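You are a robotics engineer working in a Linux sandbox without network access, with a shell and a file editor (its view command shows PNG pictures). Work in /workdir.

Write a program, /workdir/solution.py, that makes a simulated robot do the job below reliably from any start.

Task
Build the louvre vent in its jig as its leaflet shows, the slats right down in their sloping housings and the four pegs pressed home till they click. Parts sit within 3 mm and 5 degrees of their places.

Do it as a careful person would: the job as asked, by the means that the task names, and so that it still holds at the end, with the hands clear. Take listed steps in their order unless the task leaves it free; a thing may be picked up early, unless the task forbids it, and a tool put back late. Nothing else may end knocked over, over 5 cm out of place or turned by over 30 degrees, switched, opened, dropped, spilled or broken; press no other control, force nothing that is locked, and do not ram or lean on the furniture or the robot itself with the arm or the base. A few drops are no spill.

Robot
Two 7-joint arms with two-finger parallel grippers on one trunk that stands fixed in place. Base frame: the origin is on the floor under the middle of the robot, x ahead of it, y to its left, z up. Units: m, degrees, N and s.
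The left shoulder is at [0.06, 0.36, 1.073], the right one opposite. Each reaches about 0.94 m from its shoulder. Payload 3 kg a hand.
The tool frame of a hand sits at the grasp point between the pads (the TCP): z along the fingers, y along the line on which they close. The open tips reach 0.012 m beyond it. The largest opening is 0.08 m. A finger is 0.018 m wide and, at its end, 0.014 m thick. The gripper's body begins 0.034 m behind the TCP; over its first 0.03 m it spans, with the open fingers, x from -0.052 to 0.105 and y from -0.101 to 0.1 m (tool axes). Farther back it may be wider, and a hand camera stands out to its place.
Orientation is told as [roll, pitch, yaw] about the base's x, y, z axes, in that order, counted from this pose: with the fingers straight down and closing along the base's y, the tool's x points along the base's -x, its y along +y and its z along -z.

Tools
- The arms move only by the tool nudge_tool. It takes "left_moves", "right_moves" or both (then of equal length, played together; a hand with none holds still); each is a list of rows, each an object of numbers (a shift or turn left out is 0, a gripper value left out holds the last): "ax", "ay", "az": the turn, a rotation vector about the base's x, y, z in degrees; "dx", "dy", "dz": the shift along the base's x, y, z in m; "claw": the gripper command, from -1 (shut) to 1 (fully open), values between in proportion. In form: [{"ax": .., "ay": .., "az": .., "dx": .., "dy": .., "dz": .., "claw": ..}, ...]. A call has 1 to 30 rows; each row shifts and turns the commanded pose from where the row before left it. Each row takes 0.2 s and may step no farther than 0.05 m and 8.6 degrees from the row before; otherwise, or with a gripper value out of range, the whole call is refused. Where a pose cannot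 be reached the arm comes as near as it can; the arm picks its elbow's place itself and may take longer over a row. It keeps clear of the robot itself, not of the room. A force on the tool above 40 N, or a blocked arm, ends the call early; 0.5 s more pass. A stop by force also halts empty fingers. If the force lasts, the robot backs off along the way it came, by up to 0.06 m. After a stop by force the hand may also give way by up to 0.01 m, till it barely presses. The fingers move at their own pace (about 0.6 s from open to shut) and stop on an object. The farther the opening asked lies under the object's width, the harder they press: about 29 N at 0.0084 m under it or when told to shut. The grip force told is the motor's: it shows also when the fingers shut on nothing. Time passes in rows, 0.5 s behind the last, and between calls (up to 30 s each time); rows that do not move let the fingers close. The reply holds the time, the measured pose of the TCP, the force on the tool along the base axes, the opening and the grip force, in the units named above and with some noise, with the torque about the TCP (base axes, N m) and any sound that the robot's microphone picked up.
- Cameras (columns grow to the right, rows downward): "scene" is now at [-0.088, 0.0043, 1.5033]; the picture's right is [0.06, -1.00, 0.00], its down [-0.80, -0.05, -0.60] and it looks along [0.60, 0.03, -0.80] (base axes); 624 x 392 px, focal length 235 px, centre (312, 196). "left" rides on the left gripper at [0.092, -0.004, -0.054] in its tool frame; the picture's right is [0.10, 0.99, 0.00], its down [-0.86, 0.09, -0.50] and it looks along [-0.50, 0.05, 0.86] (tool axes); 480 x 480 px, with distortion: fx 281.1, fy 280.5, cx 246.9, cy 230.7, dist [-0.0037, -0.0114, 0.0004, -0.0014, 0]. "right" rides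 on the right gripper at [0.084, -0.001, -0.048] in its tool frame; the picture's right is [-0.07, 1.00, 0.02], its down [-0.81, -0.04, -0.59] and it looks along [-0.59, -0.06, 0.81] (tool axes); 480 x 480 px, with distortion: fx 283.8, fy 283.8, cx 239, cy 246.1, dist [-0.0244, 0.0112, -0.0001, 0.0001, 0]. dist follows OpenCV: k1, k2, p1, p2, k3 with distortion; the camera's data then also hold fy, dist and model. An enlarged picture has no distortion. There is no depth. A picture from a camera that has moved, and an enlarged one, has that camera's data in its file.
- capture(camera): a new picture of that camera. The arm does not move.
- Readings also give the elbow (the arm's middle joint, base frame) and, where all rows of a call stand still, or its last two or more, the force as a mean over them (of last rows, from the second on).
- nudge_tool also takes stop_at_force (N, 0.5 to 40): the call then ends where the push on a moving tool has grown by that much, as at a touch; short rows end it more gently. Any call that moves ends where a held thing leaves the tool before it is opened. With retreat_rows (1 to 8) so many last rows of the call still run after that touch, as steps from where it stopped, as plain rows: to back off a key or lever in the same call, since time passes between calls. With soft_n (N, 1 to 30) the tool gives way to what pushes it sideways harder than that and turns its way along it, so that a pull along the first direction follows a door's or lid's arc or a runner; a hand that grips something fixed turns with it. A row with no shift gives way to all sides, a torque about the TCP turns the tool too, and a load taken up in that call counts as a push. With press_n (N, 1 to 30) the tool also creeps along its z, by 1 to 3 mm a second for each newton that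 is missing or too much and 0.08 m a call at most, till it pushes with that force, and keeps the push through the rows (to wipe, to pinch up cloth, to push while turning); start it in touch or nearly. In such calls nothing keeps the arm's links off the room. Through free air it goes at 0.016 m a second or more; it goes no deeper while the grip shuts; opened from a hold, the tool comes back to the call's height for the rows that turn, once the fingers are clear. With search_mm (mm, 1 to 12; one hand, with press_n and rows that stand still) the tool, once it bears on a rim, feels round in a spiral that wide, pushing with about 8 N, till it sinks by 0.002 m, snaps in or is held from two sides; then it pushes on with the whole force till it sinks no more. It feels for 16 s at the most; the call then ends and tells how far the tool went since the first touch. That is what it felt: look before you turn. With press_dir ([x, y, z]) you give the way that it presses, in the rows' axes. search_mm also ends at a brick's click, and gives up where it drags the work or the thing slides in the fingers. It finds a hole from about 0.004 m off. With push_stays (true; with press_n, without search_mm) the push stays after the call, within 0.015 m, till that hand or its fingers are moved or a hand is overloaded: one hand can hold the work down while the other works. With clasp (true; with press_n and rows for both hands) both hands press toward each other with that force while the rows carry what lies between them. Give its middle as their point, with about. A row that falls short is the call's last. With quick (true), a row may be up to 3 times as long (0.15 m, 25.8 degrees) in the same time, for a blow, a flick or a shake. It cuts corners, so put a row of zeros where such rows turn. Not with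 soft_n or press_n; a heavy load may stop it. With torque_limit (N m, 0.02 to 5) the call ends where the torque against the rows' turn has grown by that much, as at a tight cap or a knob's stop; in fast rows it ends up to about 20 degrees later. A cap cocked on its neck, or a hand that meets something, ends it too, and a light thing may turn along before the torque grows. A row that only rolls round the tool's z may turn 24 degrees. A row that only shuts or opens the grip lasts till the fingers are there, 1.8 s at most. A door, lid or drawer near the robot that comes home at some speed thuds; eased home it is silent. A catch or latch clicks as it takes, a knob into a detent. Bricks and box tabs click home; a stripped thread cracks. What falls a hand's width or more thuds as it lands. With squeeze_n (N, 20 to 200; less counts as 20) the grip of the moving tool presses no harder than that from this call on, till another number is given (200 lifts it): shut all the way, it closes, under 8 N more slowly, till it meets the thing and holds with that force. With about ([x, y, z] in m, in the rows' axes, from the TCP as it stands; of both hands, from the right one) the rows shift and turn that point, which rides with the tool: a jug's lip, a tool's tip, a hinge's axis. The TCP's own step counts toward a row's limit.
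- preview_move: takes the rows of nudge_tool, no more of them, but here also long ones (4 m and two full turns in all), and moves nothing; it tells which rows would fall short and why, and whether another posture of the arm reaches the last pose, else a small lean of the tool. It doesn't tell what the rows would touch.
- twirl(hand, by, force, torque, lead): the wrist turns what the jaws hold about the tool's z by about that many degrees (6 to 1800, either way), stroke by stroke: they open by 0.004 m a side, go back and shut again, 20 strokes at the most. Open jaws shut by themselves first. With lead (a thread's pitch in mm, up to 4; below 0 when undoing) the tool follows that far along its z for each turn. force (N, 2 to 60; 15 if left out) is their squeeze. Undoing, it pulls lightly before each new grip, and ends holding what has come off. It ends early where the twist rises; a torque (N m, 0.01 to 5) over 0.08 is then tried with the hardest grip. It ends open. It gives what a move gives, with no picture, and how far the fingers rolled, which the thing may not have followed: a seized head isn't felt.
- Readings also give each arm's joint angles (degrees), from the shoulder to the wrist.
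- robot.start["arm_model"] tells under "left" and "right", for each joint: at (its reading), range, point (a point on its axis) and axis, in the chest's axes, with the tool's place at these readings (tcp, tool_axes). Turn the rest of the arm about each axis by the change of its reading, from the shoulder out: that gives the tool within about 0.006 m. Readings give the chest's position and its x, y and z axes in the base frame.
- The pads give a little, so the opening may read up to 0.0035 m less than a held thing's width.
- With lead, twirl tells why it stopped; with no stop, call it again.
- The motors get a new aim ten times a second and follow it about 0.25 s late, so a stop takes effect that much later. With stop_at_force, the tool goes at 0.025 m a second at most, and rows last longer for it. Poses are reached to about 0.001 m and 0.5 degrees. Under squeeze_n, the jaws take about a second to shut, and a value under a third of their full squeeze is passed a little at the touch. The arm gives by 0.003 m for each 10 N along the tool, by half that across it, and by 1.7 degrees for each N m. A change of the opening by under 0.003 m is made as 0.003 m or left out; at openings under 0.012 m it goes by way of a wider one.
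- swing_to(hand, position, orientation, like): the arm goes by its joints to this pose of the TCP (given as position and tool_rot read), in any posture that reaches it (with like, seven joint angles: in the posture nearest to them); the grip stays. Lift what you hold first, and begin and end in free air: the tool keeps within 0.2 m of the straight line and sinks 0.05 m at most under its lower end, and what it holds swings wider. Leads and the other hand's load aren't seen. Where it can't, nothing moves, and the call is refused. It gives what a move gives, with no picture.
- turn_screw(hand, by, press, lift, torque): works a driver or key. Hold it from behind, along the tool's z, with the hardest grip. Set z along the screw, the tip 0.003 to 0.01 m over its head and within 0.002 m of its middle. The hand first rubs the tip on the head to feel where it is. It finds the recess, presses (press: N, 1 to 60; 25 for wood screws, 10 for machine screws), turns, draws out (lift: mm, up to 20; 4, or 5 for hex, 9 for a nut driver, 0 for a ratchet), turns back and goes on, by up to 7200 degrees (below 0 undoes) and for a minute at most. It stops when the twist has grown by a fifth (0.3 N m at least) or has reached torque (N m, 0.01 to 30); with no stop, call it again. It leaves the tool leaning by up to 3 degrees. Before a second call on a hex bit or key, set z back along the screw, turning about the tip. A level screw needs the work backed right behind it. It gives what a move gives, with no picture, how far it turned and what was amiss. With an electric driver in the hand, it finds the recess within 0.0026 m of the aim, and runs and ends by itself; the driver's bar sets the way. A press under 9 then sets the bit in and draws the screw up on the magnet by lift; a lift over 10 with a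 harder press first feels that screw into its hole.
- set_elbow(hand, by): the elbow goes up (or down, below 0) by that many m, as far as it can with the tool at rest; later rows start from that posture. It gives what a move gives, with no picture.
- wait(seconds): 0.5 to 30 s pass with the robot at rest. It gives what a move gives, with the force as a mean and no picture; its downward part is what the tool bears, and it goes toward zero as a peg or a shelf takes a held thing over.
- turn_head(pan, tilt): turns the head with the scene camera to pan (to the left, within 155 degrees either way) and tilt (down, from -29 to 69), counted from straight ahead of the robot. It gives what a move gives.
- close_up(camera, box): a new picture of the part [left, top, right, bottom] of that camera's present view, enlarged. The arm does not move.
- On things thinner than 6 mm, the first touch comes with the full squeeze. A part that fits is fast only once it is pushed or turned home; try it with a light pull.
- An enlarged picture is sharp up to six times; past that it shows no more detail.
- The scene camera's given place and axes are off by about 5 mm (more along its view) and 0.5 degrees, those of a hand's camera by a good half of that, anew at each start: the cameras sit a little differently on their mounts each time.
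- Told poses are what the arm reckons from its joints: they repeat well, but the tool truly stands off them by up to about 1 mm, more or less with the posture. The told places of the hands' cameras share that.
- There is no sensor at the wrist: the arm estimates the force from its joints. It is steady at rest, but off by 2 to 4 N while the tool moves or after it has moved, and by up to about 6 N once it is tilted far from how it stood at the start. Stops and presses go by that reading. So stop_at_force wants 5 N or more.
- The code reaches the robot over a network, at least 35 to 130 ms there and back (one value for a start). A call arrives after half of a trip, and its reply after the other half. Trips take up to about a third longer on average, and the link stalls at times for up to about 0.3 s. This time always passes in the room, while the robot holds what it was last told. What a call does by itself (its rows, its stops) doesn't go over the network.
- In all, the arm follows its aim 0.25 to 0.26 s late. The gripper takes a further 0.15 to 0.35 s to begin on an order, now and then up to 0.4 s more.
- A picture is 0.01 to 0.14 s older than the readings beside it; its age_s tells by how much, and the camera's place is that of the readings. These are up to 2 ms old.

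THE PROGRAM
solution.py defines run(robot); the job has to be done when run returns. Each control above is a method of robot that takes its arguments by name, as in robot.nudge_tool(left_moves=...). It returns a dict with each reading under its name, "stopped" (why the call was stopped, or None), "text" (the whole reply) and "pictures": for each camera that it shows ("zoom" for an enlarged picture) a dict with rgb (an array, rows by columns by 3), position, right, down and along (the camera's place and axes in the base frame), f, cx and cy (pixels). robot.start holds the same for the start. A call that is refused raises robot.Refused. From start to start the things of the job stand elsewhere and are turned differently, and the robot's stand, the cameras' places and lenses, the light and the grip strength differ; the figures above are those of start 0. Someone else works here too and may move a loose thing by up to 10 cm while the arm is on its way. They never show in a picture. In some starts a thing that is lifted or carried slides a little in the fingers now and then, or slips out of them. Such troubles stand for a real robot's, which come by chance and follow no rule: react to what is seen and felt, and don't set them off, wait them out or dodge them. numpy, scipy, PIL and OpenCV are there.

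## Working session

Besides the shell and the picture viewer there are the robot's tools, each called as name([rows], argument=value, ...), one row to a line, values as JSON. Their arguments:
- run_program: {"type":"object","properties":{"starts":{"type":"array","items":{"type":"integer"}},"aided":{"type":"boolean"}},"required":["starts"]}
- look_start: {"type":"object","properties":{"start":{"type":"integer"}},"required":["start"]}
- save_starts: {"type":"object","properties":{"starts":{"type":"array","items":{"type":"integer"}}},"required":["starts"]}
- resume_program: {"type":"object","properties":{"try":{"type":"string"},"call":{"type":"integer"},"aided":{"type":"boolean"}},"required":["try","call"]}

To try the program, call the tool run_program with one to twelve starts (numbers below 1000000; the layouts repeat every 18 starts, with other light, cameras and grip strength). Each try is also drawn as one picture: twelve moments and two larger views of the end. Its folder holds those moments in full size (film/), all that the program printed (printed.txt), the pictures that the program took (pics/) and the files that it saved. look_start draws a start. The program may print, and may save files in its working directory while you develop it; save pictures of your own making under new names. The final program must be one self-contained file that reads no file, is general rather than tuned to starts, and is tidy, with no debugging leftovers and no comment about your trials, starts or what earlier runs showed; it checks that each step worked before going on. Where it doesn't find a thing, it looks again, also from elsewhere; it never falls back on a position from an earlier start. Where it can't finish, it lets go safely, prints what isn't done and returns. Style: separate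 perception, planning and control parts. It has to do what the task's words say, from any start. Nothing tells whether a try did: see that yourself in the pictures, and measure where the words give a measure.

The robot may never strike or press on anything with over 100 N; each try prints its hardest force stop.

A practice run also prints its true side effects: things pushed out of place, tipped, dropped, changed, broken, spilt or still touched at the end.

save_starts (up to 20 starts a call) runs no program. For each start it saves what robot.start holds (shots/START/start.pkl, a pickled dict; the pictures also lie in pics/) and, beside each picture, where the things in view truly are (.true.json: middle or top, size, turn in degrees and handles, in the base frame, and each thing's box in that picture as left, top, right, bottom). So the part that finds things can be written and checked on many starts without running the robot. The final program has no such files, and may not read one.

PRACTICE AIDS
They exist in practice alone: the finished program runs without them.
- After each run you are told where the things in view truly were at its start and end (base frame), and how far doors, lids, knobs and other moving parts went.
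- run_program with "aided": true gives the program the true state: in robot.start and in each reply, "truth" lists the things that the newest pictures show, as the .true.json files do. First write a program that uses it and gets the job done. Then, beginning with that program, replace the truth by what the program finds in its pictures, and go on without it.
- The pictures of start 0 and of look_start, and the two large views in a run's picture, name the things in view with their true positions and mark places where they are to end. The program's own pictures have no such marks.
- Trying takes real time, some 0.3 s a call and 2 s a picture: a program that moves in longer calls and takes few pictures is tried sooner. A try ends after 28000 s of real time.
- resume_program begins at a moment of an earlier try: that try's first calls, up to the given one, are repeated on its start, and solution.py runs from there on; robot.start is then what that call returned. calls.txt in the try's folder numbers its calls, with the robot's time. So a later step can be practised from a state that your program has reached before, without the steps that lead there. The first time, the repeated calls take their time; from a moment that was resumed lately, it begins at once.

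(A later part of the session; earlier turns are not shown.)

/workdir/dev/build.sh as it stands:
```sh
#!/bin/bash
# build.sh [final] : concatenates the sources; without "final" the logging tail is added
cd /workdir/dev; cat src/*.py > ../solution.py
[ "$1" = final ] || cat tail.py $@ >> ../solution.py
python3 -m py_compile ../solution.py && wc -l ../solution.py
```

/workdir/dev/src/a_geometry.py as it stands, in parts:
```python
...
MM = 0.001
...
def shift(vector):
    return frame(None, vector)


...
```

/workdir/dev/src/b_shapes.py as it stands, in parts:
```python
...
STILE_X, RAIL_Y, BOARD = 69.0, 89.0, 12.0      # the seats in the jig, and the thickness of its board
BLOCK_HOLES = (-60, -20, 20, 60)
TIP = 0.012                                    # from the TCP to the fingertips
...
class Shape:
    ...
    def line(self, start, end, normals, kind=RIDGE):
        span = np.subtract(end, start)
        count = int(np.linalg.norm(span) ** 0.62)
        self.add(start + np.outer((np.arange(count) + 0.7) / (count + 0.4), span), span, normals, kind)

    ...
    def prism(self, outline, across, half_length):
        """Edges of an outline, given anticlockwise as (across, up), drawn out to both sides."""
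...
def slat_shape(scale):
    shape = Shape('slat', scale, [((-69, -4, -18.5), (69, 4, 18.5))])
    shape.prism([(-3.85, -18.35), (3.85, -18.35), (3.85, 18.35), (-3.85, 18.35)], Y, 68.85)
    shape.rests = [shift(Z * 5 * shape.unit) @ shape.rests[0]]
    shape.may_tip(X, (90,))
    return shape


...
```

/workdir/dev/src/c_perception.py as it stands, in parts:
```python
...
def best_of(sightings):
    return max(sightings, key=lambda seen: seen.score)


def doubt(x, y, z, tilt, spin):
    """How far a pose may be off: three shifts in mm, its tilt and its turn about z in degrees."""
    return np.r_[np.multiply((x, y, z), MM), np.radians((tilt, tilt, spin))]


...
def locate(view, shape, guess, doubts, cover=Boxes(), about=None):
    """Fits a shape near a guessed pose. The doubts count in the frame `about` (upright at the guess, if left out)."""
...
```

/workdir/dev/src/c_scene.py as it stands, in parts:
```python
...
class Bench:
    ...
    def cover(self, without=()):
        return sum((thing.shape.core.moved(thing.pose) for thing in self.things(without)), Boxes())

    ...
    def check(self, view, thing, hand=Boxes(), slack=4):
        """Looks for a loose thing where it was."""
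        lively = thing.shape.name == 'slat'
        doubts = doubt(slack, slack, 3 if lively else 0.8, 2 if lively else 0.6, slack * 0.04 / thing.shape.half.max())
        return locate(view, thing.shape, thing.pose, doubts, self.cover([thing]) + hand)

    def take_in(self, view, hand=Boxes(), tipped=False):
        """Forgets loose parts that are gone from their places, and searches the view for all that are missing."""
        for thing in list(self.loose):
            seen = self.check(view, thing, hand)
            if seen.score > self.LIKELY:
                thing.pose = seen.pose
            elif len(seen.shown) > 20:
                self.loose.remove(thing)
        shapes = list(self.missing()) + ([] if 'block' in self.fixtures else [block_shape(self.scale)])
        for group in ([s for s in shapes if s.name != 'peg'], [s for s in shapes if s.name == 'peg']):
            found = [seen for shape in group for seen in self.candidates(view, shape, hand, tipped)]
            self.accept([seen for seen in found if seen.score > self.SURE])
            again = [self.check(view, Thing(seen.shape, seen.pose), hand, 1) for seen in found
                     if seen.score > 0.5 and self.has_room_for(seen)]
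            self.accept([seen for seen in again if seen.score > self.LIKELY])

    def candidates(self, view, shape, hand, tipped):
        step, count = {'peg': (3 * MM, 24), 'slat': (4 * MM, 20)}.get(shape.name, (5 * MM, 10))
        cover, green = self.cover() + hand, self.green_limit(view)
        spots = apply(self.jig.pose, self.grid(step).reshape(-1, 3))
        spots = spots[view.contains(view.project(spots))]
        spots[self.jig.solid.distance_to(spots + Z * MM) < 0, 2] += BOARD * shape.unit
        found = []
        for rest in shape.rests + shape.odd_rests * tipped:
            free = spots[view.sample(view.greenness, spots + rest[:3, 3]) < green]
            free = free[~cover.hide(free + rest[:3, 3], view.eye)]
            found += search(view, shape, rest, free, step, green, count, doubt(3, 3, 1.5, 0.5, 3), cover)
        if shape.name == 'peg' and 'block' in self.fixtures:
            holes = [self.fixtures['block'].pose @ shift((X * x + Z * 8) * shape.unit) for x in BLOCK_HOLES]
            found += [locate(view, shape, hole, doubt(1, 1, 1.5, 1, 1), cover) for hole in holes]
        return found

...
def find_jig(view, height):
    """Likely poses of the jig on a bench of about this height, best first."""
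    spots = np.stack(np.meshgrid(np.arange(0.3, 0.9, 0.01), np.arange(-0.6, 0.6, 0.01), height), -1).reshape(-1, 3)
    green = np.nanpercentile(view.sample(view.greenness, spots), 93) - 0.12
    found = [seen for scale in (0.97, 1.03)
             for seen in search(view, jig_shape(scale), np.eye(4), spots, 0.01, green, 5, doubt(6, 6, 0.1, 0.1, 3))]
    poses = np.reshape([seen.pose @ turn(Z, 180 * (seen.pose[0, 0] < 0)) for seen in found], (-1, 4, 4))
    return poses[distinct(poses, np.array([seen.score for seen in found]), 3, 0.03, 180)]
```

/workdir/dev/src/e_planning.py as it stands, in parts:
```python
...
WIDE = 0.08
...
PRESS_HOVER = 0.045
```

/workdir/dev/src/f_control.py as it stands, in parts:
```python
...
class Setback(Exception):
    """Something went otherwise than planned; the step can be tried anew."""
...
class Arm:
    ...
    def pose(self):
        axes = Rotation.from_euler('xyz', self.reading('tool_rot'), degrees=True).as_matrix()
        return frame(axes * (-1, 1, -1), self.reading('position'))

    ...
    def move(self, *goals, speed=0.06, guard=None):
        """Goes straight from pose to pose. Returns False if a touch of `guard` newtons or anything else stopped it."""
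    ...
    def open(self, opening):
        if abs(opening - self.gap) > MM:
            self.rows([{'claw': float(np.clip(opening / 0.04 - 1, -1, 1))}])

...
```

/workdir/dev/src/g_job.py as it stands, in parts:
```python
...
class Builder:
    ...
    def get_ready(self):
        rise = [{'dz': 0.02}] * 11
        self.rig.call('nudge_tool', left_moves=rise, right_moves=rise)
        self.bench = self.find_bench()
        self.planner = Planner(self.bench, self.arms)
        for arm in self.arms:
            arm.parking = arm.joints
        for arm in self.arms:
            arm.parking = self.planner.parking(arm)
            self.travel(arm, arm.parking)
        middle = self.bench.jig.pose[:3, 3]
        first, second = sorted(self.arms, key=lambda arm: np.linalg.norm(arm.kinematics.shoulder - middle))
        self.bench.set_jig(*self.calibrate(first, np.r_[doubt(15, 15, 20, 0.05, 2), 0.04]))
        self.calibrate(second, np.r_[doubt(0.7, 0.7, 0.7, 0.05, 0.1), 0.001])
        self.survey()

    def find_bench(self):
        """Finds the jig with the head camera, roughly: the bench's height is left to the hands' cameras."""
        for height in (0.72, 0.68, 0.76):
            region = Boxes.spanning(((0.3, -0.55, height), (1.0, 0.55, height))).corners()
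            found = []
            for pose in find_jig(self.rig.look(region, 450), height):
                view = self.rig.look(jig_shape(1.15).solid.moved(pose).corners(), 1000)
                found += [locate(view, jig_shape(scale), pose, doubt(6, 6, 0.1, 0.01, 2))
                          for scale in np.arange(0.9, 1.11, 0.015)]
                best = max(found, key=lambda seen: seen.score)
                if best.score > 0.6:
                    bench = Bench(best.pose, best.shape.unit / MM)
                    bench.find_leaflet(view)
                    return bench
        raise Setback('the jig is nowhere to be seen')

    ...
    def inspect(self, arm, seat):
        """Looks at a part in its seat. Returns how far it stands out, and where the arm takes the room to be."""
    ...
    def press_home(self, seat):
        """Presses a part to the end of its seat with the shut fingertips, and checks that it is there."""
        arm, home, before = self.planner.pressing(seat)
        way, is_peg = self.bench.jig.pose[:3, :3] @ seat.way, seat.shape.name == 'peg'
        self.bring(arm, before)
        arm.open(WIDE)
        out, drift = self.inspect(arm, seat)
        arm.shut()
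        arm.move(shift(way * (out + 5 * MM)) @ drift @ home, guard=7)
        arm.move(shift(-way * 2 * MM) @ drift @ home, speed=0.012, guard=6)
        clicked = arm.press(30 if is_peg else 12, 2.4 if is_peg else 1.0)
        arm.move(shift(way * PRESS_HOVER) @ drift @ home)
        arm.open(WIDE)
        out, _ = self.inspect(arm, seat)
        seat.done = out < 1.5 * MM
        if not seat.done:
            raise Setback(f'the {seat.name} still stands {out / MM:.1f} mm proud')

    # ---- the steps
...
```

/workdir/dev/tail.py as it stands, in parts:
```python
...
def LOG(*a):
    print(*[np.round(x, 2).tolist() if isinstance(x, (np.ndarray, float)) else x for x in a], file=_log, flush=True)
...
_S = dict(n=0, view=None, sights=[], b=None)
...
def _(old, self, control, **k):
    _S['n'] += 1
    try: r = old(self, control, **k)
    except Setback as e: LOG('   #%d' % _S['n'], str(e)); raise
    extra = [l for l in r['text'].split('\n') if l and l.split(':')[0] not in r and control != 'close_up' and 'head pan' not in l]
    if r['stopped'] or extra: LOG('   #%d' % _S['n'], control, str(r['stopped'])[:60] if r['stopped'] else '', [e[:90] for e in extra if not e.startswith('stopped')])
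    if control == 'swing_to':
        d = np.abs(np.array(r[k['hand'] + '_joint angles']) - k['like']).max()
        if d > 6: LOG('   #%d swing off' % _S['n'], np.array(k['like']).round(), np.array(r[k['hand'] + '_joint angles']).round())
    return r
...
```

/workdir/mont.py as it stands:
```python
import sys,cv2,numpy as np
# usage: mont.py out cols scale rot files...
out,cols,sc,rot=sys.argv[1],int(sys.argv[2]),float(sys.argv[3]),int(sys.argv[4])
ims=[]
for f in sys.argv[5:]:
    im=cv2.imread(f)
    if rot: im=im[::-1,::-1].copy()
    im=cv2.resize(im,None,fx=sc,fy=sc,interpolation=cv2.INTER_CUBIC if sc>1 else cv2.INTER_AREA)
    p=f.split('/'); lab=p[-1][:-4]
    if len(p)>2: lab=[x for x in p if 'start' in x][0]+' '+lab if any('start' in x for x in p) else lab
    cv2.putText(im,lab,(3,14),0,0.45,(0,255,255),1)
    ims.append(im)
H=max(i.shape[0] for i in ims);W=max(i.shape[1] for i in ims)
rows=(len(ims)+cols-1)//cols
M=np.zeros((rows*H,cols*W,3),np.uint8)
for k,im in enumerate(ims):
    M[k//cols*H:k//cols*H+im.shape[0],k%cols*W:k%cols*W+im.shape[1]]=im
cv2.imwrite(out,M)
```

```bash
cd /workdir && W=200 dev/L 6; ls runs/016_start6 | head -80 | tr '\n' ' '; cat dev/lib.py
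```

```text
/workdir/runs/016_start6
calibrate 6 [580.4 101.7 715.6 -0.1 0.2 -3.7] 1.02 mount [1.5 1.4 11.3 0.1 0.1 0] 0.86
calibrate 6 [580.8 101.7 715.4 0 0.1 -3.8] 1.02 mount [-2 1 -4.9 0.3 0.2 0.2] 0.87
calibrate 1 [580.4 101.7 715.6 -0.1 0.2 -3.7] 1.02 mount [-3.9 -1.3 -3.7 -0.2 -0.1 0.1] 0.81
#49 take_in 7s missing {'slat': 1}
#49 PLAN 0s left left stile [-0.17 -0.01] -> left stile cost 0.42 grip [0 0 12] tilts [0 0] rise 0
 #58 take 0.95 [0.5 1.1 -0.9 0.1 0.1 0] gap 22.4
 #61 sight [87 96] slid [-0.2 0 0.2 0.2 0.1 -0.1] drift [0.2 0.1 0] at [-0.5 -0.3 49.7 0.3 0.3 -0.2] F [1 0 -2]
 #65 sight [90 92] slid [0.2 -0.1 0.3 -0.2 0 0.1] drift [0.4 0.3 -0.2] at [-1.8 0.3 14 -0.1 -0.3 -0.2] F [1 0 1]
 #68 sight [91 93] slid [-0.2 0 0 0.1 0.1 0] drift [0.4 0.1 -0.1] at [-0.1 -0.1 0.6 0.1 -0.2 0.3] F [2 1 0]
 #74 inspect left stile [81 92] out 0.19 [0.1 -0.3 0.1 0 0.1 0.3]
   #77 nudge_tool stopped in row 4 (left hand): the force on the tool changed  []
 #82 inspect left stile [81 92] out 0.15 [0.1 -0.3 0.1 0 0.1 0.3]
#82 PLAN 0s right right stile [-0.28 0.06] -> right stile cost 0.64 grip [0 0 12] tilts [0 0] rise 0
 #92 take 0.94 [0.5 0.6 -1.3 0.1 -0.1 -0.1] gap 22.4
 #98 sight [90 91] slid [-0.1 0.2 0.1 -0.1 0.1 0] drift [0.4 0 -0.1] at [-0.9 0.2 50.2 -0.1 0.1 0.2] F [-2 1 0]
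 #102 sight [90 86] slid [0 -0.1 -0.3 0.1 0 0] drift [0.4 0 0.2] at [0.9 0.3 14.6 -0.2 0 -0.3] F [0 1 0]
 #105 sight [90 88] slid [0.2 -0.2 0.3 0 0 0] drift [0.5 -0.1 0] at [0.3 0.1 0.6 0.3 0.1 0.2] F [-2 1 1]
 #111 inspect right stile [86 94] out 0.27 [0 0 0.1 0.1 0 0.2]
 #119 inspect right stile [86 93] out 0.21 [0.1 0.3 0.2 0 0 0.2]
#122 take_in 1s missing {}
#122 PLAN 2s left slat [0.22 -0.04] -> slat 4 cost 1.35 grip [0 0 18] tilts [12 41] rise 13
 #132 take 0.88 [0.6 -0.4 0.2 0.2 -0.3 0.3] gap 7.5
 #136 sight [72 90 89 87] slid [-0.7 0 0.1 0.2 0 -0.1] drift [0.5 -0.2 -0.2] at [-0.4 -0.1 57 0.4 -0.5 -0.1] F [2 -1 0]
 #140 sight [79 91 87 90] slid [0.3 0.1 -0.1 0.2 0 -0.1] drift [0.5 0 -0.2] at [0.3 -1.7 35.6 0.1 0.1 -0.1] F [2 -3 0]
 #143 sight [61 82 86 83] slid [-1.1 -0.2 1.4 0.1 -0.9 0.1] drift [0.6 -0.4 -0.2] at [-1.5 0.4 -1.6 0.2 1 -0.2] F [0 -1 1]
 #149 inspect slat 4 [81 89] out 0.33 [0 -0.3 0.1 0.7 0.2 0]
 #157 inspect slat 4 [78 89] out 1.31 [0 -0.3 1.2 0.6 -0.1 -0.1]
#157 PLAN 1s left slat [0.22 0.05] -> slat 3 cost 2.43 grip [0 0 16] tilts [0 40] rise 18
 #166 take 0.9 [-3.1 -0.6 2.6 0 -0.3 0] gap 7.5
 #170 sight [71 83 92 87] slid [-3.2 -0.2 2 -0.9 0.2 -0.1] drift [0.8 0.7 0] at [3.6 0.6 50.6 0.8 -0.4 0] F [1 -1 0]
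 #174 sight [79 85 88 86] slid [-0.3 0.1 -0.1 0 0.4 0.1] drift [0.6 0.6 -0.2] at [0.5 -1.1 32.5 0 0.5 0.2] F [1 -2 -1]
 #177 sight [77 81 87 88] slid [0.1 0.1 -0.8 0 0 0] drift [0.7 0.3 0] at [-0.5 -0.4 0.4 0.2 0.2 -0.1] F [1 -2 0]
 #183 inspect slat 3 [83 88] out 0.97 [0 0.4 0.8 -1.6 0.1 -0.1]
 #191 inspect slat 3 [83 90] out 0.84 [0 0.2 0.5 -1.5 0.2 -0.1]
#191 PLAN 1s left slat [0.22 0.02] -> slat 2 cost 0.74 grip [11 0 16] tilts [1 40] rise 8
 #201 take 0.83 [5.2 -0.7 2.9 -0.2 -0.3 -0.1] gap 7.3
 #205 sight [84 80 89 90] slid [7.4 -0.3 3.6 0 -1.9 -0.1] drift [0.7 0.5 0] at [-6.6 0.5 58.5 0 -1.8 -0.2] F [2 0 0]
 #209 sight [85 78 90 89] slid [-2.1 0.2 0.2 0 0.2 0] drift [0.8 0.2 0.1] at [2 -1.8 40.6 -0.4 0.4 0.3] F [0 -2 0]
 #212 sight [88 70 89 92] slid [-0.3 -0.3 0.2 0 0.4 0.1] drift [0.4 0.6 -0.1] at [0.2 -0.1 1 0.2 0.4 0] F [1 0 -1]
 #218 inspect slat 2 [76 90] out 2.52 [0 -0.1 1.4 0.1 0.9 0]
 #226 inspect slat 2 [77 90] out 2.63 [0 -0.1 1.3 0.2 1 0]
#234 take_in 0s missing {}
 #237 inspect slat 2 [76 89] out 2.67 [0 -0.1 1.5 0.1 1 0]
 #245 inspect slat 2 [78 90] out 1.88 [-0.4 -0.1 1.3 0.1 0.5 0]
end 261s real
calls.txt film film.png log.txt pics printed.txt s049.pkl s082.pkl s122.pkl s157.pkl s191.pkl solution.py v002.jpg v003.jpg v008.jpg v011.jpg v014.jpg v017.jpg v020.jpg v023.jpg v027.jpg v030.jpg v033.jpg v036.jpg v039.jpg v042.jpg v049.jpg v052.jpg v061.jpg v065.jpg v068.jpg v074.jpg v082.jpg v086.jpg v098.jpg v102.jpg v105.jpg v111.jpg v119.jpg v122.jpg v126.jpg v136.jpg v140.jpg v143.jpg v149.jpg v157.jpg v160.jpg v170.jpg v174.jpg v177.jpg v183.jpg v191.jpg v195.jpg v205.jpg v209.jpg v212.jpg v218.jpg v226.jpg v234.jpg v237.jpg v245.jpg import glob,json,time,pickle,sys
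for _f in sorted(glob.glob('/workdir/dev/src/*.py')): exec(compile(open(_f).read(),_f,'exec'))
np.set_printoptions(precision=3,suppress=True,linewidth=170)
def pic(f):
    p=json.load(open(f[:-3]+'json'));p['rgb']=cv2.imread(f)[...,::-1].copy();return p
def draw(view,sights,im=None,col=(255,0,255)):
    im=np.clip(view.image,0,255).astype(np.uint8)[...,::-1].copy() if im is None else im
    for s in sights:
        if len(s.shown)==0: continue
        for q in view.project(apply(s.pose,s.shape.points[s.shown])): cv2.circle(im,tuple((q*16).astype(int)),10,col,-1,cv2.LINE_AA,4)
        cv2.putText(im,'%s %.2f'%(s.shape.name[:4],s.score),tuple(view.project(s.pose[:3,3]).astype(int)),0,.4,(0,255,255),1)
    return im
def sheet(ims,cols,out='/workdir/pics/a.png',h=None):
    if h: ims=[cv2.resize(i,None,fx=h/i.shape[0],fy=h/i.shape[0],interpolation=cv2.INTER_AREA) for i in ims]
    H=max(i.shape[0] for i in ims);W=max(i.shape[1] for i in ims);M=np.zeros((-(-len(ims)//cols)*H,cols*W,3),np.uint8)
    for k,i in enumerate(ims): M[k//cols*H:,k%cols*W:][:i.shape[0],:i.shape[1]]=i
    cv2.imwrite(out,M)
```

```bash
cd /workdir && d=runs/016_start6; python3 mont.py pics/a.png 4 0.8 0 $d/v195.jpg $d/v205.jpg $d/v209.jpg $d/v212.jpg $d/v218.jpg $d/v226.jpg $d/v149.jpg $d/v157.jpg
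```

```text
(no output)
```

View /workdir/pics/a.png

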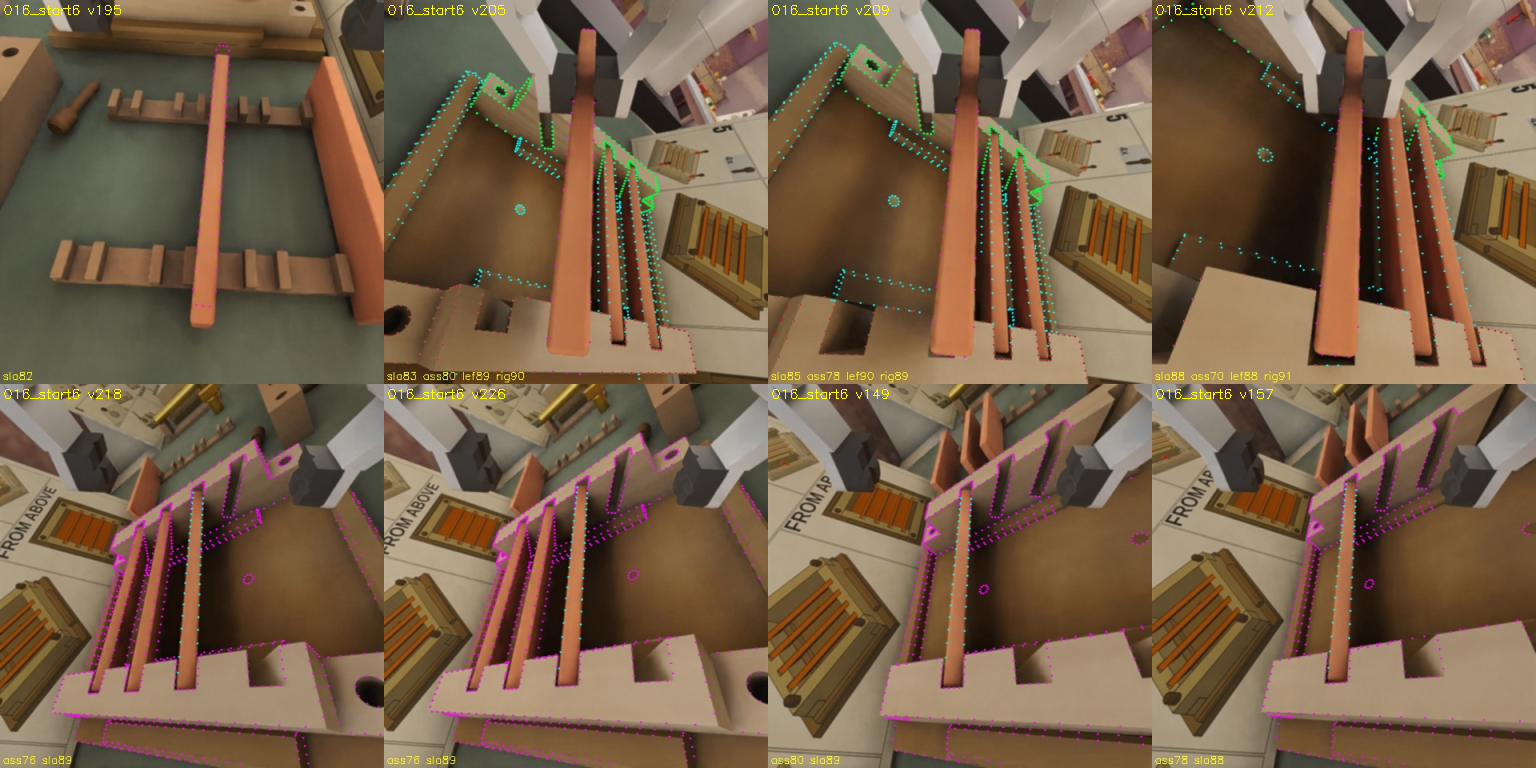

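```bash
cd /workdir && cat > dev/ed.py <<'EOF'
import glob
def rep(old,new,n=1):
    hits=[(f,open(f).read()) for f in sorted(glob.glob('/workdir/dev/src/*.py'))+['/workdir/dev/tail.py']]
    c=sum(s.count(old) for f,s in hits)
    assert c==n, (c,old[:80])
    for f,s in hits:
        if old in s: open(f,'w').write(s.replace(old,new))
def between(a,b,new):
    """replace from the start of a up to the start of b"""
    for f in sorted(glob.glob('/workdir/dev/src/*.py'))+['/workdir/dev/tail.py']:
        s=open(f).read()
        if a in s:
            assert s.count(a)==1,a
            i=s.index(a); j=s.index(b,i+1) if b else len(s)
            open(f,'w').write(s[:i]+new+s[j:]); return
    raise KeyError(a)
EOF
cd dev && python3 - <<'EOF'
from ed import *
rep("""        count = int(np.linalg.norm(span) ** 0.62)
""","""        count = max(int(np.linalg.norm(span) ** 0.62), 7 if self.name == 'slat' else 1)
""")
rep("""    shape.prism([(-3.85, -18.35), (3.85, -18.35), (3.85, 18.35), (-3.85, 18.35)], Y, 68.85)
    shape.rests = [shift(Z * 5 * shape.unit) @ shape.rests[0]]
""","""    shape.prism([(-3.92, -18.4), (3.92, -18.4), (3.92, 18.4), (-3.92, 18.4)], Y, 68.9)
    shape.rests.append(shift(Z * RACK * shape.unit) @ shape.rests[0])
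""")
rep("""BLOCK_HOLES = (""","""RACK = 5.0                                     # how high the slats stand in their rack
BLOCK_HOLES = (""")
between("        lively = thing.shape.name == 'slat'","    def take_in","""        shape, guesses, cover = thing.shape, [thing.pose], self.cover([thing]) + hand
        if len(shape.rests) > 1 and abs(thing.pose[2, 2]) > 0.9:
            guesses = [shift(Z * (self.jig.pose @ rest - thing.pose)[2, 3]) @ thing.pose for rest in shape.rests]
        doubts = doubt(slack, slack, 0.5, 0.3, slack * 0.04 / shape.half.max())
        return best_of(locate(view, shape, guess, doubts, cover) for guess in guesses)

""")
rep("doubt(3, 3, 1.5, 0.5, 3), cover)","doubt(3, 3, 0.7, 0.3, 3), cover)")
rep("doubt(6, 6, 0.1, 0.1, 3))]","doubt(6, 6, 0.1, 0.001, 3))]")
rep("doubt(6, 6, 0.1, 0.01, 2))","doubt(6, 6, 0.1, 0.001, 2))")
rep("doubt(15, 15, 20, 0.05, 2)","doubt(15, 15, 20, 0.01, 2)")
rep("doubt(0.7, 0.7, 0.7, 0.05, 0.1)","doubt(0.7, 0.7, 0.7, 0.01, 0.1)")
rep("""        arm.move(shift(way * PRESS_HOVER) @ drift @ home)
        arm.open(WIDE)
        out, _ = self.inspect(arm, seat)
        seat.done = out < 1.5 * MM
        if not seat.done:
            raise Setback(f'the {seat.name} still stands {out / MM:.1f} mm proud')
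""","""        felt = (arm.pose - drift @ home)[:3, 3] @ way
        arm.move(shift(way * PRESS_HOVER) @ drift @ home)
        arm.open(WIDE)
        out, _ = self.inspect(arm, seat)
        seat.done = felt < 1.5 * MM and out < 3.5 * MM
        print(seat.name, 'felt', round(felt * 1000, 1), 'seen', round(out * 1000, 1), clicked, file=_log)
        if not seat.done:
            raise Setback(f'the {seat.name} still stands {max(felt, out) / MM:.1f} mm proud')
""")
rep("""    if control == 'swing_to':""","""    if r.get('truth'):
        import json
        open('truth.jsonl', 'a').write(json.dumps([_S['n'], r['truth']], default=lambda o: o.tolist()) + '\\n')
    if control == 'swing_to':""")
rep("""    if r['stopped'] or extra: LOG""","""    if (r['stopped'] and k.get('stop_at_force') != 6.01) or extra: LOG""")
rep("""@ drift @ home, speed=0.012, guard=6)""","""@ drift @ home, speed=0.012, guard=6.01)""")
EOF
./build.sh
```

```text
1819 ../solution.py
```

run_program(starts=[6,11,13], aided=true)

```text
start 6: the program ran to its end; ended at 495 s after 346 calls; force stops 0; side effects: the hand isn't clear of louvre rail0; picture: runs/017_start6/film.png
truly, at the start (base frame, m): left stile middle [0.413, 0.106, 0.736], turned -26.0 degrees; lapped rail middle [0.4, -0.08, 0.736], turned 11.0 degrees; right stile middle [0.308, 0.181, 0.736], turned 0.0 degrees; lapped rail middle [0.622, -0.091, 0.736], turned 4.0 degrees; cedar slat middle [0.793, 0.052, 0.739], turned -4.0 degrees; cedar slat middle [0.801, 0.112, 0.739], turned -6.0 degrees; cedar slat middle [0.799, 0.139, 0.739], turned -4.0 degrees; cedar slat middle [0.801, 0.183, 0.739], turned -4.0 degrees; oak peg middle [0.741, 0.021, 0.721], turned 163.0 degrees; oak peg middle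 [0.786, -0.064, 0.721], turned 79.0 degrees; oak peg middle [0.819, -0.107, 0.721], turned 32.0 degrees; oak peg middle [0.856, -0.056, 0.721], turned -148.0 degrees; louvre vent leaflet middle [0.595, 0.32, 0.849], turned -4.0 degrees; manifold leaflet middle [0.609, 0.542, 0.849], turned 176.0 degrees
truly, at the end (base frame, m): left stile middle [0.51, 0.107, 0.748], turned -4.0 degrees; lapped rail middle [0.399, -0.078, 0.736], turned 10.0 degrees; right stile middle [0.651, 0.098, 0.748], turned -4.0 degrees; lapped rail middle [0.587, 0.193, 0.748], turned -4.0 degrees; cedar slat middle [0.584, 0.152, 0.75], turned -4.0 degrees; cedar slat middle [0.579, 0.085, 0.75], turned -4.0 degrees; cedar slat middle [0.582, 0.119, 0.75], turned -4.0 degrees; cedar slat middle [0.578, 0.052, 0.75], turned 176.0 degrees; oak peg middle [0.741, 0.021, 0.721], turned 163.0 degrees; oak peg middle [0.786, -0.064, 0.721], turned 79.0 degrees; oak peg middle [0.819, -0.107, 0.721], turned 32.0 degrees; oak peg middle [0.856, -0.056, 0.721], turned -148.0 degrees; louvre vent leaflet middle [0.595, 0.32, 0.849], turned -4.0 degrees
Trying again: the rail did not come up freely.
Stopped: the rail did not come up freely.

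start 11: the program ran to its end; ended at 435 s after 320 calls; force stops 0; side effects: none; picture: runs/017_start11/film.png
truly, at the start (base frame, m): left stile middle [0.426, 0.06, 0.73], turned 37.0 degrees; lapped rail middle [0.431, -0.082, 0.73], turned -6.0 degrees; right stile middle [0.324, 0.007, 0.73], turned 2.0 degrees; lapped rail middle [0.61, -0.052, 0.73], turned 16.0 degrees; cedar slat middle [0.808, 0.06, 0.733], turned -2.0 degrees; cedar slat middle [0.81, 0.101, 0.733], turned -2.0 degrees; cedar slat middle [0.811, 0.141, 0.733], turned -2.0 degrees; cedar slat middle [0.813, 0.182, 0.733], turned -2.0 degrees; oak peg middle [0.733, -0.07, 0.717], turned -162.0 degrees; oak peg middle [0.788, -0.081, 0.717], turned -178.0 degrees; oak peg middle [0.862, -0.107, 0.717], turned -102.0 degrees; oak peg middle [0.86, 0.031, 0.717], turned 89.0 degrees; louvre vent leaflet middle [0.565, 0.324, 0.838], turned -3.0 degrees; manifold leaflet middle [0.608, 0.542, 0.838], turned 175.0 degrees; brass bathroom bolt middle [0.94, -0.043, 0.734], turned -2.0 degrees
truly, at the end (base frame, m): left stile middle [0.529, 0.101, 0.741], turned -2.0 degrees; lapped rail middle [0.431, -0.082, 0.73], turned -6.0 degrees; right stile middle [0.66, 0.097, 0.741], turned -2.0 degrees; lapped rail middle [0.61, -0.049, 0.73], turned 16.0 degrees; cedar slat middle [0.498, 0.22, 0.725], turned 178.0 degrees; cedar slat middle [0.594, 0.083, 0.744], turned -2.0 degrees; cedar slat middle [0.595, 0.114, 0.744], turned -2.0 degrees; cedar slat middle [0.597, 0.145, 0.744], turned -2.0 degrees; oak peg middle [0.733, -0.07, 0.717], turned -162.0 degrees; oak peg middle [0.788, -0.081, 0.717], turned -178.0 degrees; oak peg middle [0.862, -0.107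, 0.717], turned -102.0 degrees; oak peg middle [0.86, 0.031, 0.717], turned 89.0 degrees; brass thumbturn middle [0.926, 0.101, 0.732], turned -48.0 degrees; brass bathroom bolt middle [0.94, -0.043, 0.734], turned -2.0 degrees; brass lever middle [1.026, 0.12, 0.742], turned -2.0 degrees; silver tubular latch middle [1.029, -0.05, 0.733], turned -2.0 degrees
Trying again: the slat 1 does not go in.
Stopped: there is no way to bring a part to the slat 1.

start 13: the program ran to its end; ended at 269 s after 180 calls; force stops 2, the hardest at 40 N; side effects: none; picture: runs/017_start13/film.png
truly, at the start (base frame, m): left stile middle [0.394, 0.278, 0.736], turned -11.0 degrees; lapped rail middle [0.462, 0.01, 0.736], turned -29.0 degrees; right stile middle [0.46, 0.165, 0.736], turned -32.0 degrees; lapped rail middle [0.644, -0.031, 0.736], turned -9.0 degrees; cedar slat middle [0.827, 0.1, 0.74], turned -7.0 degrees; cedar slat middle [0.827, 0.131, 0.74], turned -7.0 degrees; cedar slat middle [0.837, 0.19, 0.74], turned -7.0 degrees; cedar slat middle [0.846, 0.218, 0.74], turned -6.0 degrees; oak peg middle [0.645, 0.006, 0.721], turned -11.0 degrees; oak peg middle [0.703, 0.01, 0.721], turned -96.0 degrees; oak peg middle [0.847, -0.033, 0.721], turned 14.0 degrees; oak peg middle [0.8, -0.001, 0.721], turned 14.0 degrees; louvre vent leaflet middle [0.643, 0.381, 0.841], turned -7.0 degrees; manifold leaflet middle [0.669, 0.602, 0.841], turned 173.0 degrees
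truly, at the end (base frame, m): left stile middle [0.546, 0.172, 0.749], turned -7.0 degrees; lapped rail middle [0.462, 0.01, 0.736], turned -29.0 degrees; right stile middle [0.691, 0.155, 0.749], turned -7.0 degrees; lapped rail middle [0.644, -0.031, 0.736], turned -9.0 degrees; cedar slat middle [0.827, 0.1, 0.74], turned -7.0 degrees; cedar slat middle [0.632, 0.205, 0.765], turned -24.0 degrees; cedar slat middle [0.837, 0.19, 0.74], turned -7.0 degrees; cedar slat middle [0.846, 0.218, 0.74], turned -6.0 degrees; oak peg middle [0.645, 0.006, 0.721], turned -11.0 degrees; oak peg middle [0.703, 0.01, 0.721], turned -96.0 degrees; oak peg middle [0.847, -0.033, 0.721], turned 14.0 degrees; oak peg middle [0.8, -0.001, 0.721], turned 14.0 degrees; louvre vent leaflet middle [0.643, 0.381, 0.841], turned -7.0 degrees; brass thumbturn middle [0.982, 0.203, 0.735], turned 6.0 degrees; brass bathroom bolt middle [0.95, -0.006, 0.737], turned -7.0 degrees; brass lever middle [1.049, 0.149, 0.746], turned -7.0 degrees
Trying again: the slat 4 still stands 18.8 mm proud.
Stopped: the slat 4 is not in its seat.
```

```bash
cd /workdir; W=150 dev/L 6 'PLAN|felt|take|stopp|swing' | cut -c1-150; W=150 dev/L 6 | tail -22
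```

```text
/workdir/runs/017_start6
#49 take_in 12s missing {}
#49 PLAN 0s left left stile [-0.17 -0.01] -> left stile cost 0.42 grip [0 0 12] tilts [0 0] rise 0
 #58 take 0.93 [0.1 0 -0.1 0 0.1 0] gap 22.4
left stile felt 0.5 seen 0.3 False
#82 PLAN 0s right right stile [-0.28 0.06] -> right stile cost 0.64 grip [0 0 12] tilts [0 0] rise 0
 #92 take 0.92 [-0.2 -0.6 -0.2 0 0 0] gap 22.4
right stile felt 0.2 seen 0.2 False
#119 PLAN 1s left slat [0.22 -0.04] -> slat 4 cost 1.36 grip [1 0 17] tilts [12 41] rise 13
 #130 take 0.91 [0.2 -0.7 0.3 0 -0.3 0] gap 7.5
slat 4 felt -0.1 seen 1.2 False
#155 PLAN 1s left slat [0.22 0.05] -> slat 3 cost 2.62 grip [-22 0 18] tilts [12 41] rise 23
 #165 take 0.93 [6.1 0.7 5.1 0 -0.5 0] gap 7.5
slat 3 felt -0.2 seen 0.2 False
#190 PLAN 1s left slat [0.23 0.03] -> slat 2 cost 0.83 grip [22 0 16] tilts [0 40] rise 8
 #200 take 0.93 [6.4 1.2 6.3 0 -0.1 0.1] gap 7.5
slat 2 felt -0.2 seen 1.2 False
#225 PLAN 1s left slat [0.22 0.1] -> [-0.19 0.02] cost 5.9 grip [-55 0 18] tilts [12 12] rise 0
 #236 take 0.89 [6.7 0.7 5.2 0 -0.1 0] gap 7.5
#245 PLAN 0s left slat [-0.19 0.02] -> slat 1 cost 3.15 grip [-34 0 17] tilts [12 41] rise 3
 #255 take 0.72 [1.5 0.9 -0.2 0 -0.1 0.2] gap 7.5
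   #264 nudge_tool stopped in row 7 (left hand): the force on the tool changed  []
slat 1 felt -0.1 seen 0.3 False
#287 PLAN 0s left rail [0.05 -0.19] -> back rail cost 2.42 grip [0 0 22] tilts [0 7] rise 14
   #296 nudge_tool stopped in row 3 (left hand): the held thing left the tool;  []
 #296 take 0.93 [0.2 0.1 0 0 0.2 0] gap 0
#304 take_in 1s missing {}
#304 PLAN 1s right rail [0.05 -0.19] -> back rail cost 2.11 grip [0 0 22] tilts [0 4] rise 13
 #313 take 0.93 [0.5 -0.1 0.1 0 -0.2 0.1] gap 21.8
back rail felt 0.5 seen 0.2 False
#337 PLAN 0s right rail [-0.17 -0.19] -> front rail cost 1.23 grip [0 0 22] tilts [0 0] rise 13
   #346 nudge_tool stopped in row 3 (right hand): the held thing left the tool; []
 #346 take 0.93 [0.3 -0.5 0.2 0 -0.2 0.1] gap 0
 #266 sight [81 75 88 88] slid [-0.6 -0.5 0.1 -0.1 -0.1 0.4] drift [0.3 0.4 0] at [-0.5 0.1 40.2 -0.3 0.3 -0.6] F [2 1 3]
 #270 sight [78 72 89 85] slid [-2.1 0.1 2.1 0 -2.5 -0.1] drift [0.4 0.3 -0.2] at [-2 0.3 42.1 0 2.6 0.2] F [2 -1 1]
 #273 sight [71 64 87 84] slid [-1.1 0.2 0.2 0 0.4 -0.1] drift [0.3 0.4 -0.4] at [-1.6 0.3 0.6 0.3 -0.1 0] F [0 -1 0]
 #279 inspect slat 1 [72 89] out 0.38 [0 0 -0.2 -1.8 0 0.1]
 #287 inspect slat 1 [72 90] out 0.3 [0 0.2 0 -2 0.1 0]
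slat 1 felt -0.1 seen 0.3 False
#287 PLAN 0s left rail [0.05 -0.19] -> back rail cost 2.42 grip [0 0 22] tilts [0 7] rise 14
   #296 nudge_tool stopped in row 3 (left hand): the held thing left the tool;  []
 #296 take 0.93 [0.2 0.1 0 0 0.2 0] gap 0
#304 take_in 1s missing {}
#304 PLAN 1s right rail [0.05 -0.19] -> back rail cost 2.11 grip [0 0 22] tilts [0 4] rise 13
 #313 take 0.93 [0.5 -0.1 0.1 0 -0.2 0.1] gap 21.8
 #316 sight [92 84 87 86] slid [0.3 -0.1 2.4 -0.1 0 0] drift [-0.2 0.7 0.5] at [0 2.1 34.4 -0.1 -0.1 -0.2] F [-1 0 0]
 #320 sight [92 74 76 83] slid [0 0 0.3 -0.1 0 0] drift [-0.1 0.8 0.3] at [0 1.8 10.8 0.1 -0.1 -0.2] F [-1 1 0]
 #323 sight [92 74 81 85] slid [0.1 -0.1 0 0 0 0] drift [0.1 0.6 0.4] at [0.1 0.5 0.1 0 0.5 0.2] F [1 0 -1]
 #329 inspect back rail [76 83] out 0.21 [-0.1 -0.1 0.2 0.2 0 0]
 #337 inspect back rail [72 81] out 0.22 [0 -0.1 0.2 0.2 0 0]
back rail felt 0.5 seen 0.2 False
#337 PLAN 0s right rail [-0.17 -0.19] -> front rail cost 1.23 grip [0 0 22] tilts [0 0] rise 13
   #346 nudge_tool stopped in row 3 (right hand): the held thing left the tool; []
 #346 take 0.93 [0.3 -0.5 0.2 0 -0.2 0.1] gap 0
end 365s real
```

```bash
cd /workdir && W=160 dev/L 13 | tail -22;  W=160 dev/L 11 | tail -42
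```

```text
 #105 sight [89 93] slid [-0.1 0.1 0.4 -0.1 0 0] drift [-0.3 0.8 -0.6] at [0.1 -0.3 0.5 -0.1 -0.2 0] F [0 1 0]
 #111 inspect left stile [87 89] out 0.28 [0.2 0 0.2 0 0.3 0]
 #119 inspect left stile [86 91] out 0.34 [0.3 -0.2 0.2 0 0.6 0]
left stile felt -0.6 seen 0.3 False
#119 PLAN 2s left slat [0.22 -0.01] -> slat 4 cost 1.66 grip [0 0 22] tilts [12 41] rise 3
 #129 take 0.93 [5.9 1.1 5.6 0 -0.1 0.1] gap 7.6
 #133 sight [79 84 91 93] slid [-1.4 -0.2 3.3 0.1 -2.5 0.1] drift [0.1 -0.2 -0.1] at [1.2 -0.6 65.9 -0.3 -2.6 -0.1] F [-2 -1 2]
 #137 sight [88 82 86 89] slid [0.1 -0.1 0.3 -0.1 -0.2 0.2] drift [0.4 -0.3 -0.3] at [0.1 -1.3 47.7 0.1 -0.4 -0.1] F [-1 -1 2]
   #138 nudge_tool stopped in row 11 (left hand): the force on the tool changed []
 #140 sight [88 78 77 92] slid [-0.6 0 0 0 2.1 -0.2] drift [0 -0.1 -0.4] at [-1 0.2 33.6 -0.3 2.5 0.2] F [-2 -1 3]
 #144 sight [88 82 89 86] slid [0.1 -0.2 -0.3 0 0.1 0] drift [0.1 -0.2 -0.1] at [-0.5 -0.9 48.1 -0.3 0.3 0.2] F [-1 -2 2]
   #145 nudge_tool stopped in row 20 (left hand): the force on the tool changed []
 #147 sight [37 62 21] slid [0 0 0 0 0 0] drift [0.1 -0.2 -0.2] at [0.1 -1.3 12.6 0.1 0.3 0.4] F [-2 -1 6]
 #153 inspect slat 4 [76 62] out 4.4 [0 -0.3 2.7 0.7 -1.3 -0.7]
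   #155 nudge_tool stopped in row 4 (left hand): the force on the tool passed i []
 #161 inspect slat 4 [79 59] out 6.1 [-0.1 -0.1 4.3 0.3 -1.4 -0.5]
slat 4 felt 18.8 seen 6.1 False
#169 take_in 0s missing {}
 #172 inspect slat 4 [78 59] out 3.11 [0 -0.3 1.3 0.5 -1.4 -0.1]
   #174 nudge_tool stopped in row 4 (left hand): the force on the tool passed i []
 #180 inspect failed [80 60]
end 203s real
 #160 sight [80 91 90 88] slid [-0.5 -0.1 0.4 -0.4 1 -0.2] drift [0.1 0.4 0.1] at [-0.2 1.7 42.9 0.5 0.7 0] F [-3 -1 0]
 #163 sight [82 76 70] slid [0.3 0 -0.5 0 0.1 -0.2] drift [-0.2 0.1 0.1] at [0 0.2 0.6 0 0 0.2] F [1 1 1]
 #169 inspect slat 4 [82 89] out 2.31 [0 -0.3 -2.1 0 -0.2 0]
 #177 inspect slat 4 [80 88] out 2.32 [0 -0.3 -2.2 -0.2 0.1 0.1]
slat 4 felt 0.1 seen 2.3 False
#177 PLAN 2s left slat [0.22 0.05] -> slat 3 cost 1.68 grip [21 0 19] tilts [0 40] rise 17
 #186 take 0.91 [5.2 1.4 4.8 0 -0.1 0] gap 6.9
 #190 sight [67 73 92 91] slid [0.1 0.1 1.7 0 -0.3 0] drift [0.1 1 0.2] at [0.4 0.6 48.1 0.1 -0.4 0] F [-2 0 -2]
 #194 sight [55 77 91 92] slid [0.1 -0.2 0.8 0 -2.1 0.2] drift [-0.1 0.9 0.4] at [0.3 -1.5 27.2 -0.2 -2.1 0.1] F [-3 0 -2]
 #197 sight [74 76 92 92] slid [0.1 0.2 0.4 0 -1.3 0.7] drift [0.2 0.7 0.6] at [0 0.9 -0.8 -0.1 -1.5 -1] F [-3 0 -1]
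 #203 inspect slat 3 [78 91] out 0.32 [0 -0.3 -0.1 -1.5 0.1 0]
 #211 inspect slat 3 [78 92] out 0.32 [0 -0.2 0 -1.7 0.2 -0.1]
slat 3 felt 0.5 seen 0.3 False
#211 PLAN 1s left slat [0.22 0.01] -> slat 2 cost 3.6 grip [32 0 21] tilts [24 45] rise 12
 #221 take 0.91 [5.5 1 4.6 0 0 0] gap 6.9
 #225 sight [77 76 87 88] slid [0.7 -0.1 1.1 -0.1 -1 0.2] drift [0.5 0.8 0.9] at [-1.2 1.4 54.3 -0.1 -0.8 -0.3] F [-1 1 2]
 #229 sight [73 75 83 90] slid [0 -0.1 -0.3 -0.1 -0.5 0.1] drift [0.3 0.8 0.8] at [0 -1.2 32.8 0.3 -0.1 -0.1] F [-2 -2 1]
 #232 sight [74 70 84 89] slid [0.8 0.2 0.3 0 -0.3 0] drift [0.4 0.4 0.8] at [-1.1 0.7 -0.3 0.2 -0.5 -0.2] F [-2 0 1]
 #238 inspect slat 2 [81 72] out 1.91 [-1.1 0.2 1.2 0.1 0.6 -0.2]
 #246 inspect slat 2 [79 76] out 1.55 [1.4 0.3 1.2 0 0.3 0]
slat 2 felt 0.2 seen 1.5 False
#246 PLAN 1s left slat [0.22 -0.03] -> slat 1 cost 3.77 grip [42 0 20] tilts [12 41] rise 22
 #256 take 0.87 [5.8 0.9 4.8 0 -0.1 0] gap 6.9
 #260 sight [62 72 92 92] slid [-1.8 0.4 1.9 0 -1.2 0.3] drift [0 0.6 0.7] at [2.5 -0.1 41.8 0.2 -1 -0.7] F [-2 2 -2]
 #264 sight [75 70 92 90] slid [-0.3 0 -0.5 0 0.5 -0.1] drift [0 0.6 0.7] at [1 0.9 24.2 -0.3 0.5 -0.1] F [-2 0 -2]
 #267 sight [75 57 47 87] slid [0 0 -0.3 -0.1 4 0.7] drift [-0.2 0.8 0.3] at [-0.7 1.4 4.3 0.3 4.5 -1.2] F [0 -1 0]
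 #271 sight [82 69 90 87] slid [-1.4 0.5 1.4 1.2 1 -0.2] drift [-0.2 0.8 0.4] at [0.6 1.5 24.2 -1 0.8 0.6] F [-2 2 -1]
 #274 sight [54 61 46 86] slid [-1 0.1 -1.2 -0.2 3.6 0.3] drift [-0.1 0.7 0.3] at [-0.4 0.4 4.4 -0.2 4.2 -0.5] F [-1 -1 0]
 #278 sight [81 62 89 86] slid [-2.6 0.2 1.1 0.2 2.5 -0.3] drift [0.1 0.1 0.3] at [0.7 1.6 24.6 -0.3 2.2 0.3] F [-1 -2 -2]
 #281 sight [64 69 50 91] slid [-0.6 -0.1 -1.2 -0.1 5.4 0.3] drift [-0.4 0.3 0] at [-0.2 0.5 5.6 0.3 5.7 -0.4] F [0 0 1]
 #285 sight [79 66 78 88] slid [-3 0.2 1.2 0.4 1.4 -0.4] drift [0.3 0.1 0.2] at [1.7 0.4 23.4 -0.7 1.1 0.6] F [-2 2 0]
 #288 sight [64 68 72 90] slid [-0.3 -0.3 -1.1 -0.5 5.9 0.3] drift [0.2 0.2 0.2] at [-1.5 0.2 7.2 0 6.4 -0.3] F [-2 -2 4]
 #292 sight [81 83 81 90] slid [-2.6 0.5 0.9 0.7 0.5 -0.5] drift [0.2 -0.1 0.3] at [2.7 1.2 24.5 -0.7 0.3 0.5] F [-2 0 0]
   #293 nudge_tool stopped in row 12 (left hand): the force on the tool changed []
 #295 sight [76 79 81 84] slid [-2.6 0.2 0.4 0 4 0.1] drift [0.1 0.2 0.1] at [0.8 1 10.4 0 4 -0.2] F [-3 0 1]
 #299 sight [66 85 83 90] slid [-0.1 0 0.1 0.1 -0.5 -0.2] drift [0.3 0 0.1] at [-0.4 1.1 24.3 -0.1 -0.4 -0.3] F [-3 0 0]
   #300 nudge_tool stopped in row 11 (left hand): the force on the tool changed []
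 #302 sight [85 79 85 82] slid [1.8 0.2 -0.6 -0.1 4.7 0.1] drift [0.3 0.1 0] at [-3.4 0.2 11.9 0.1 4.8 0.3] F [-2 0 0]
#311 take_in 2s missing {'slat': 1}
#314 take_in 1s missing {'slat': 1}
#320 take_in 1s missing {}
end 367s real
```

```bash
cd /workdir && d=runs/017_start13; e=runs/017_start11; python3 mont.py pics/a.png 4 0.85 0 $d/v133.jpg $d/v140.jpg $d/v144.jpg $d/v147.jpg $e/v260.jpg $e/v264.jpg $e/v267.jpg $e/v295.jpg
```

```text
(no output)
```

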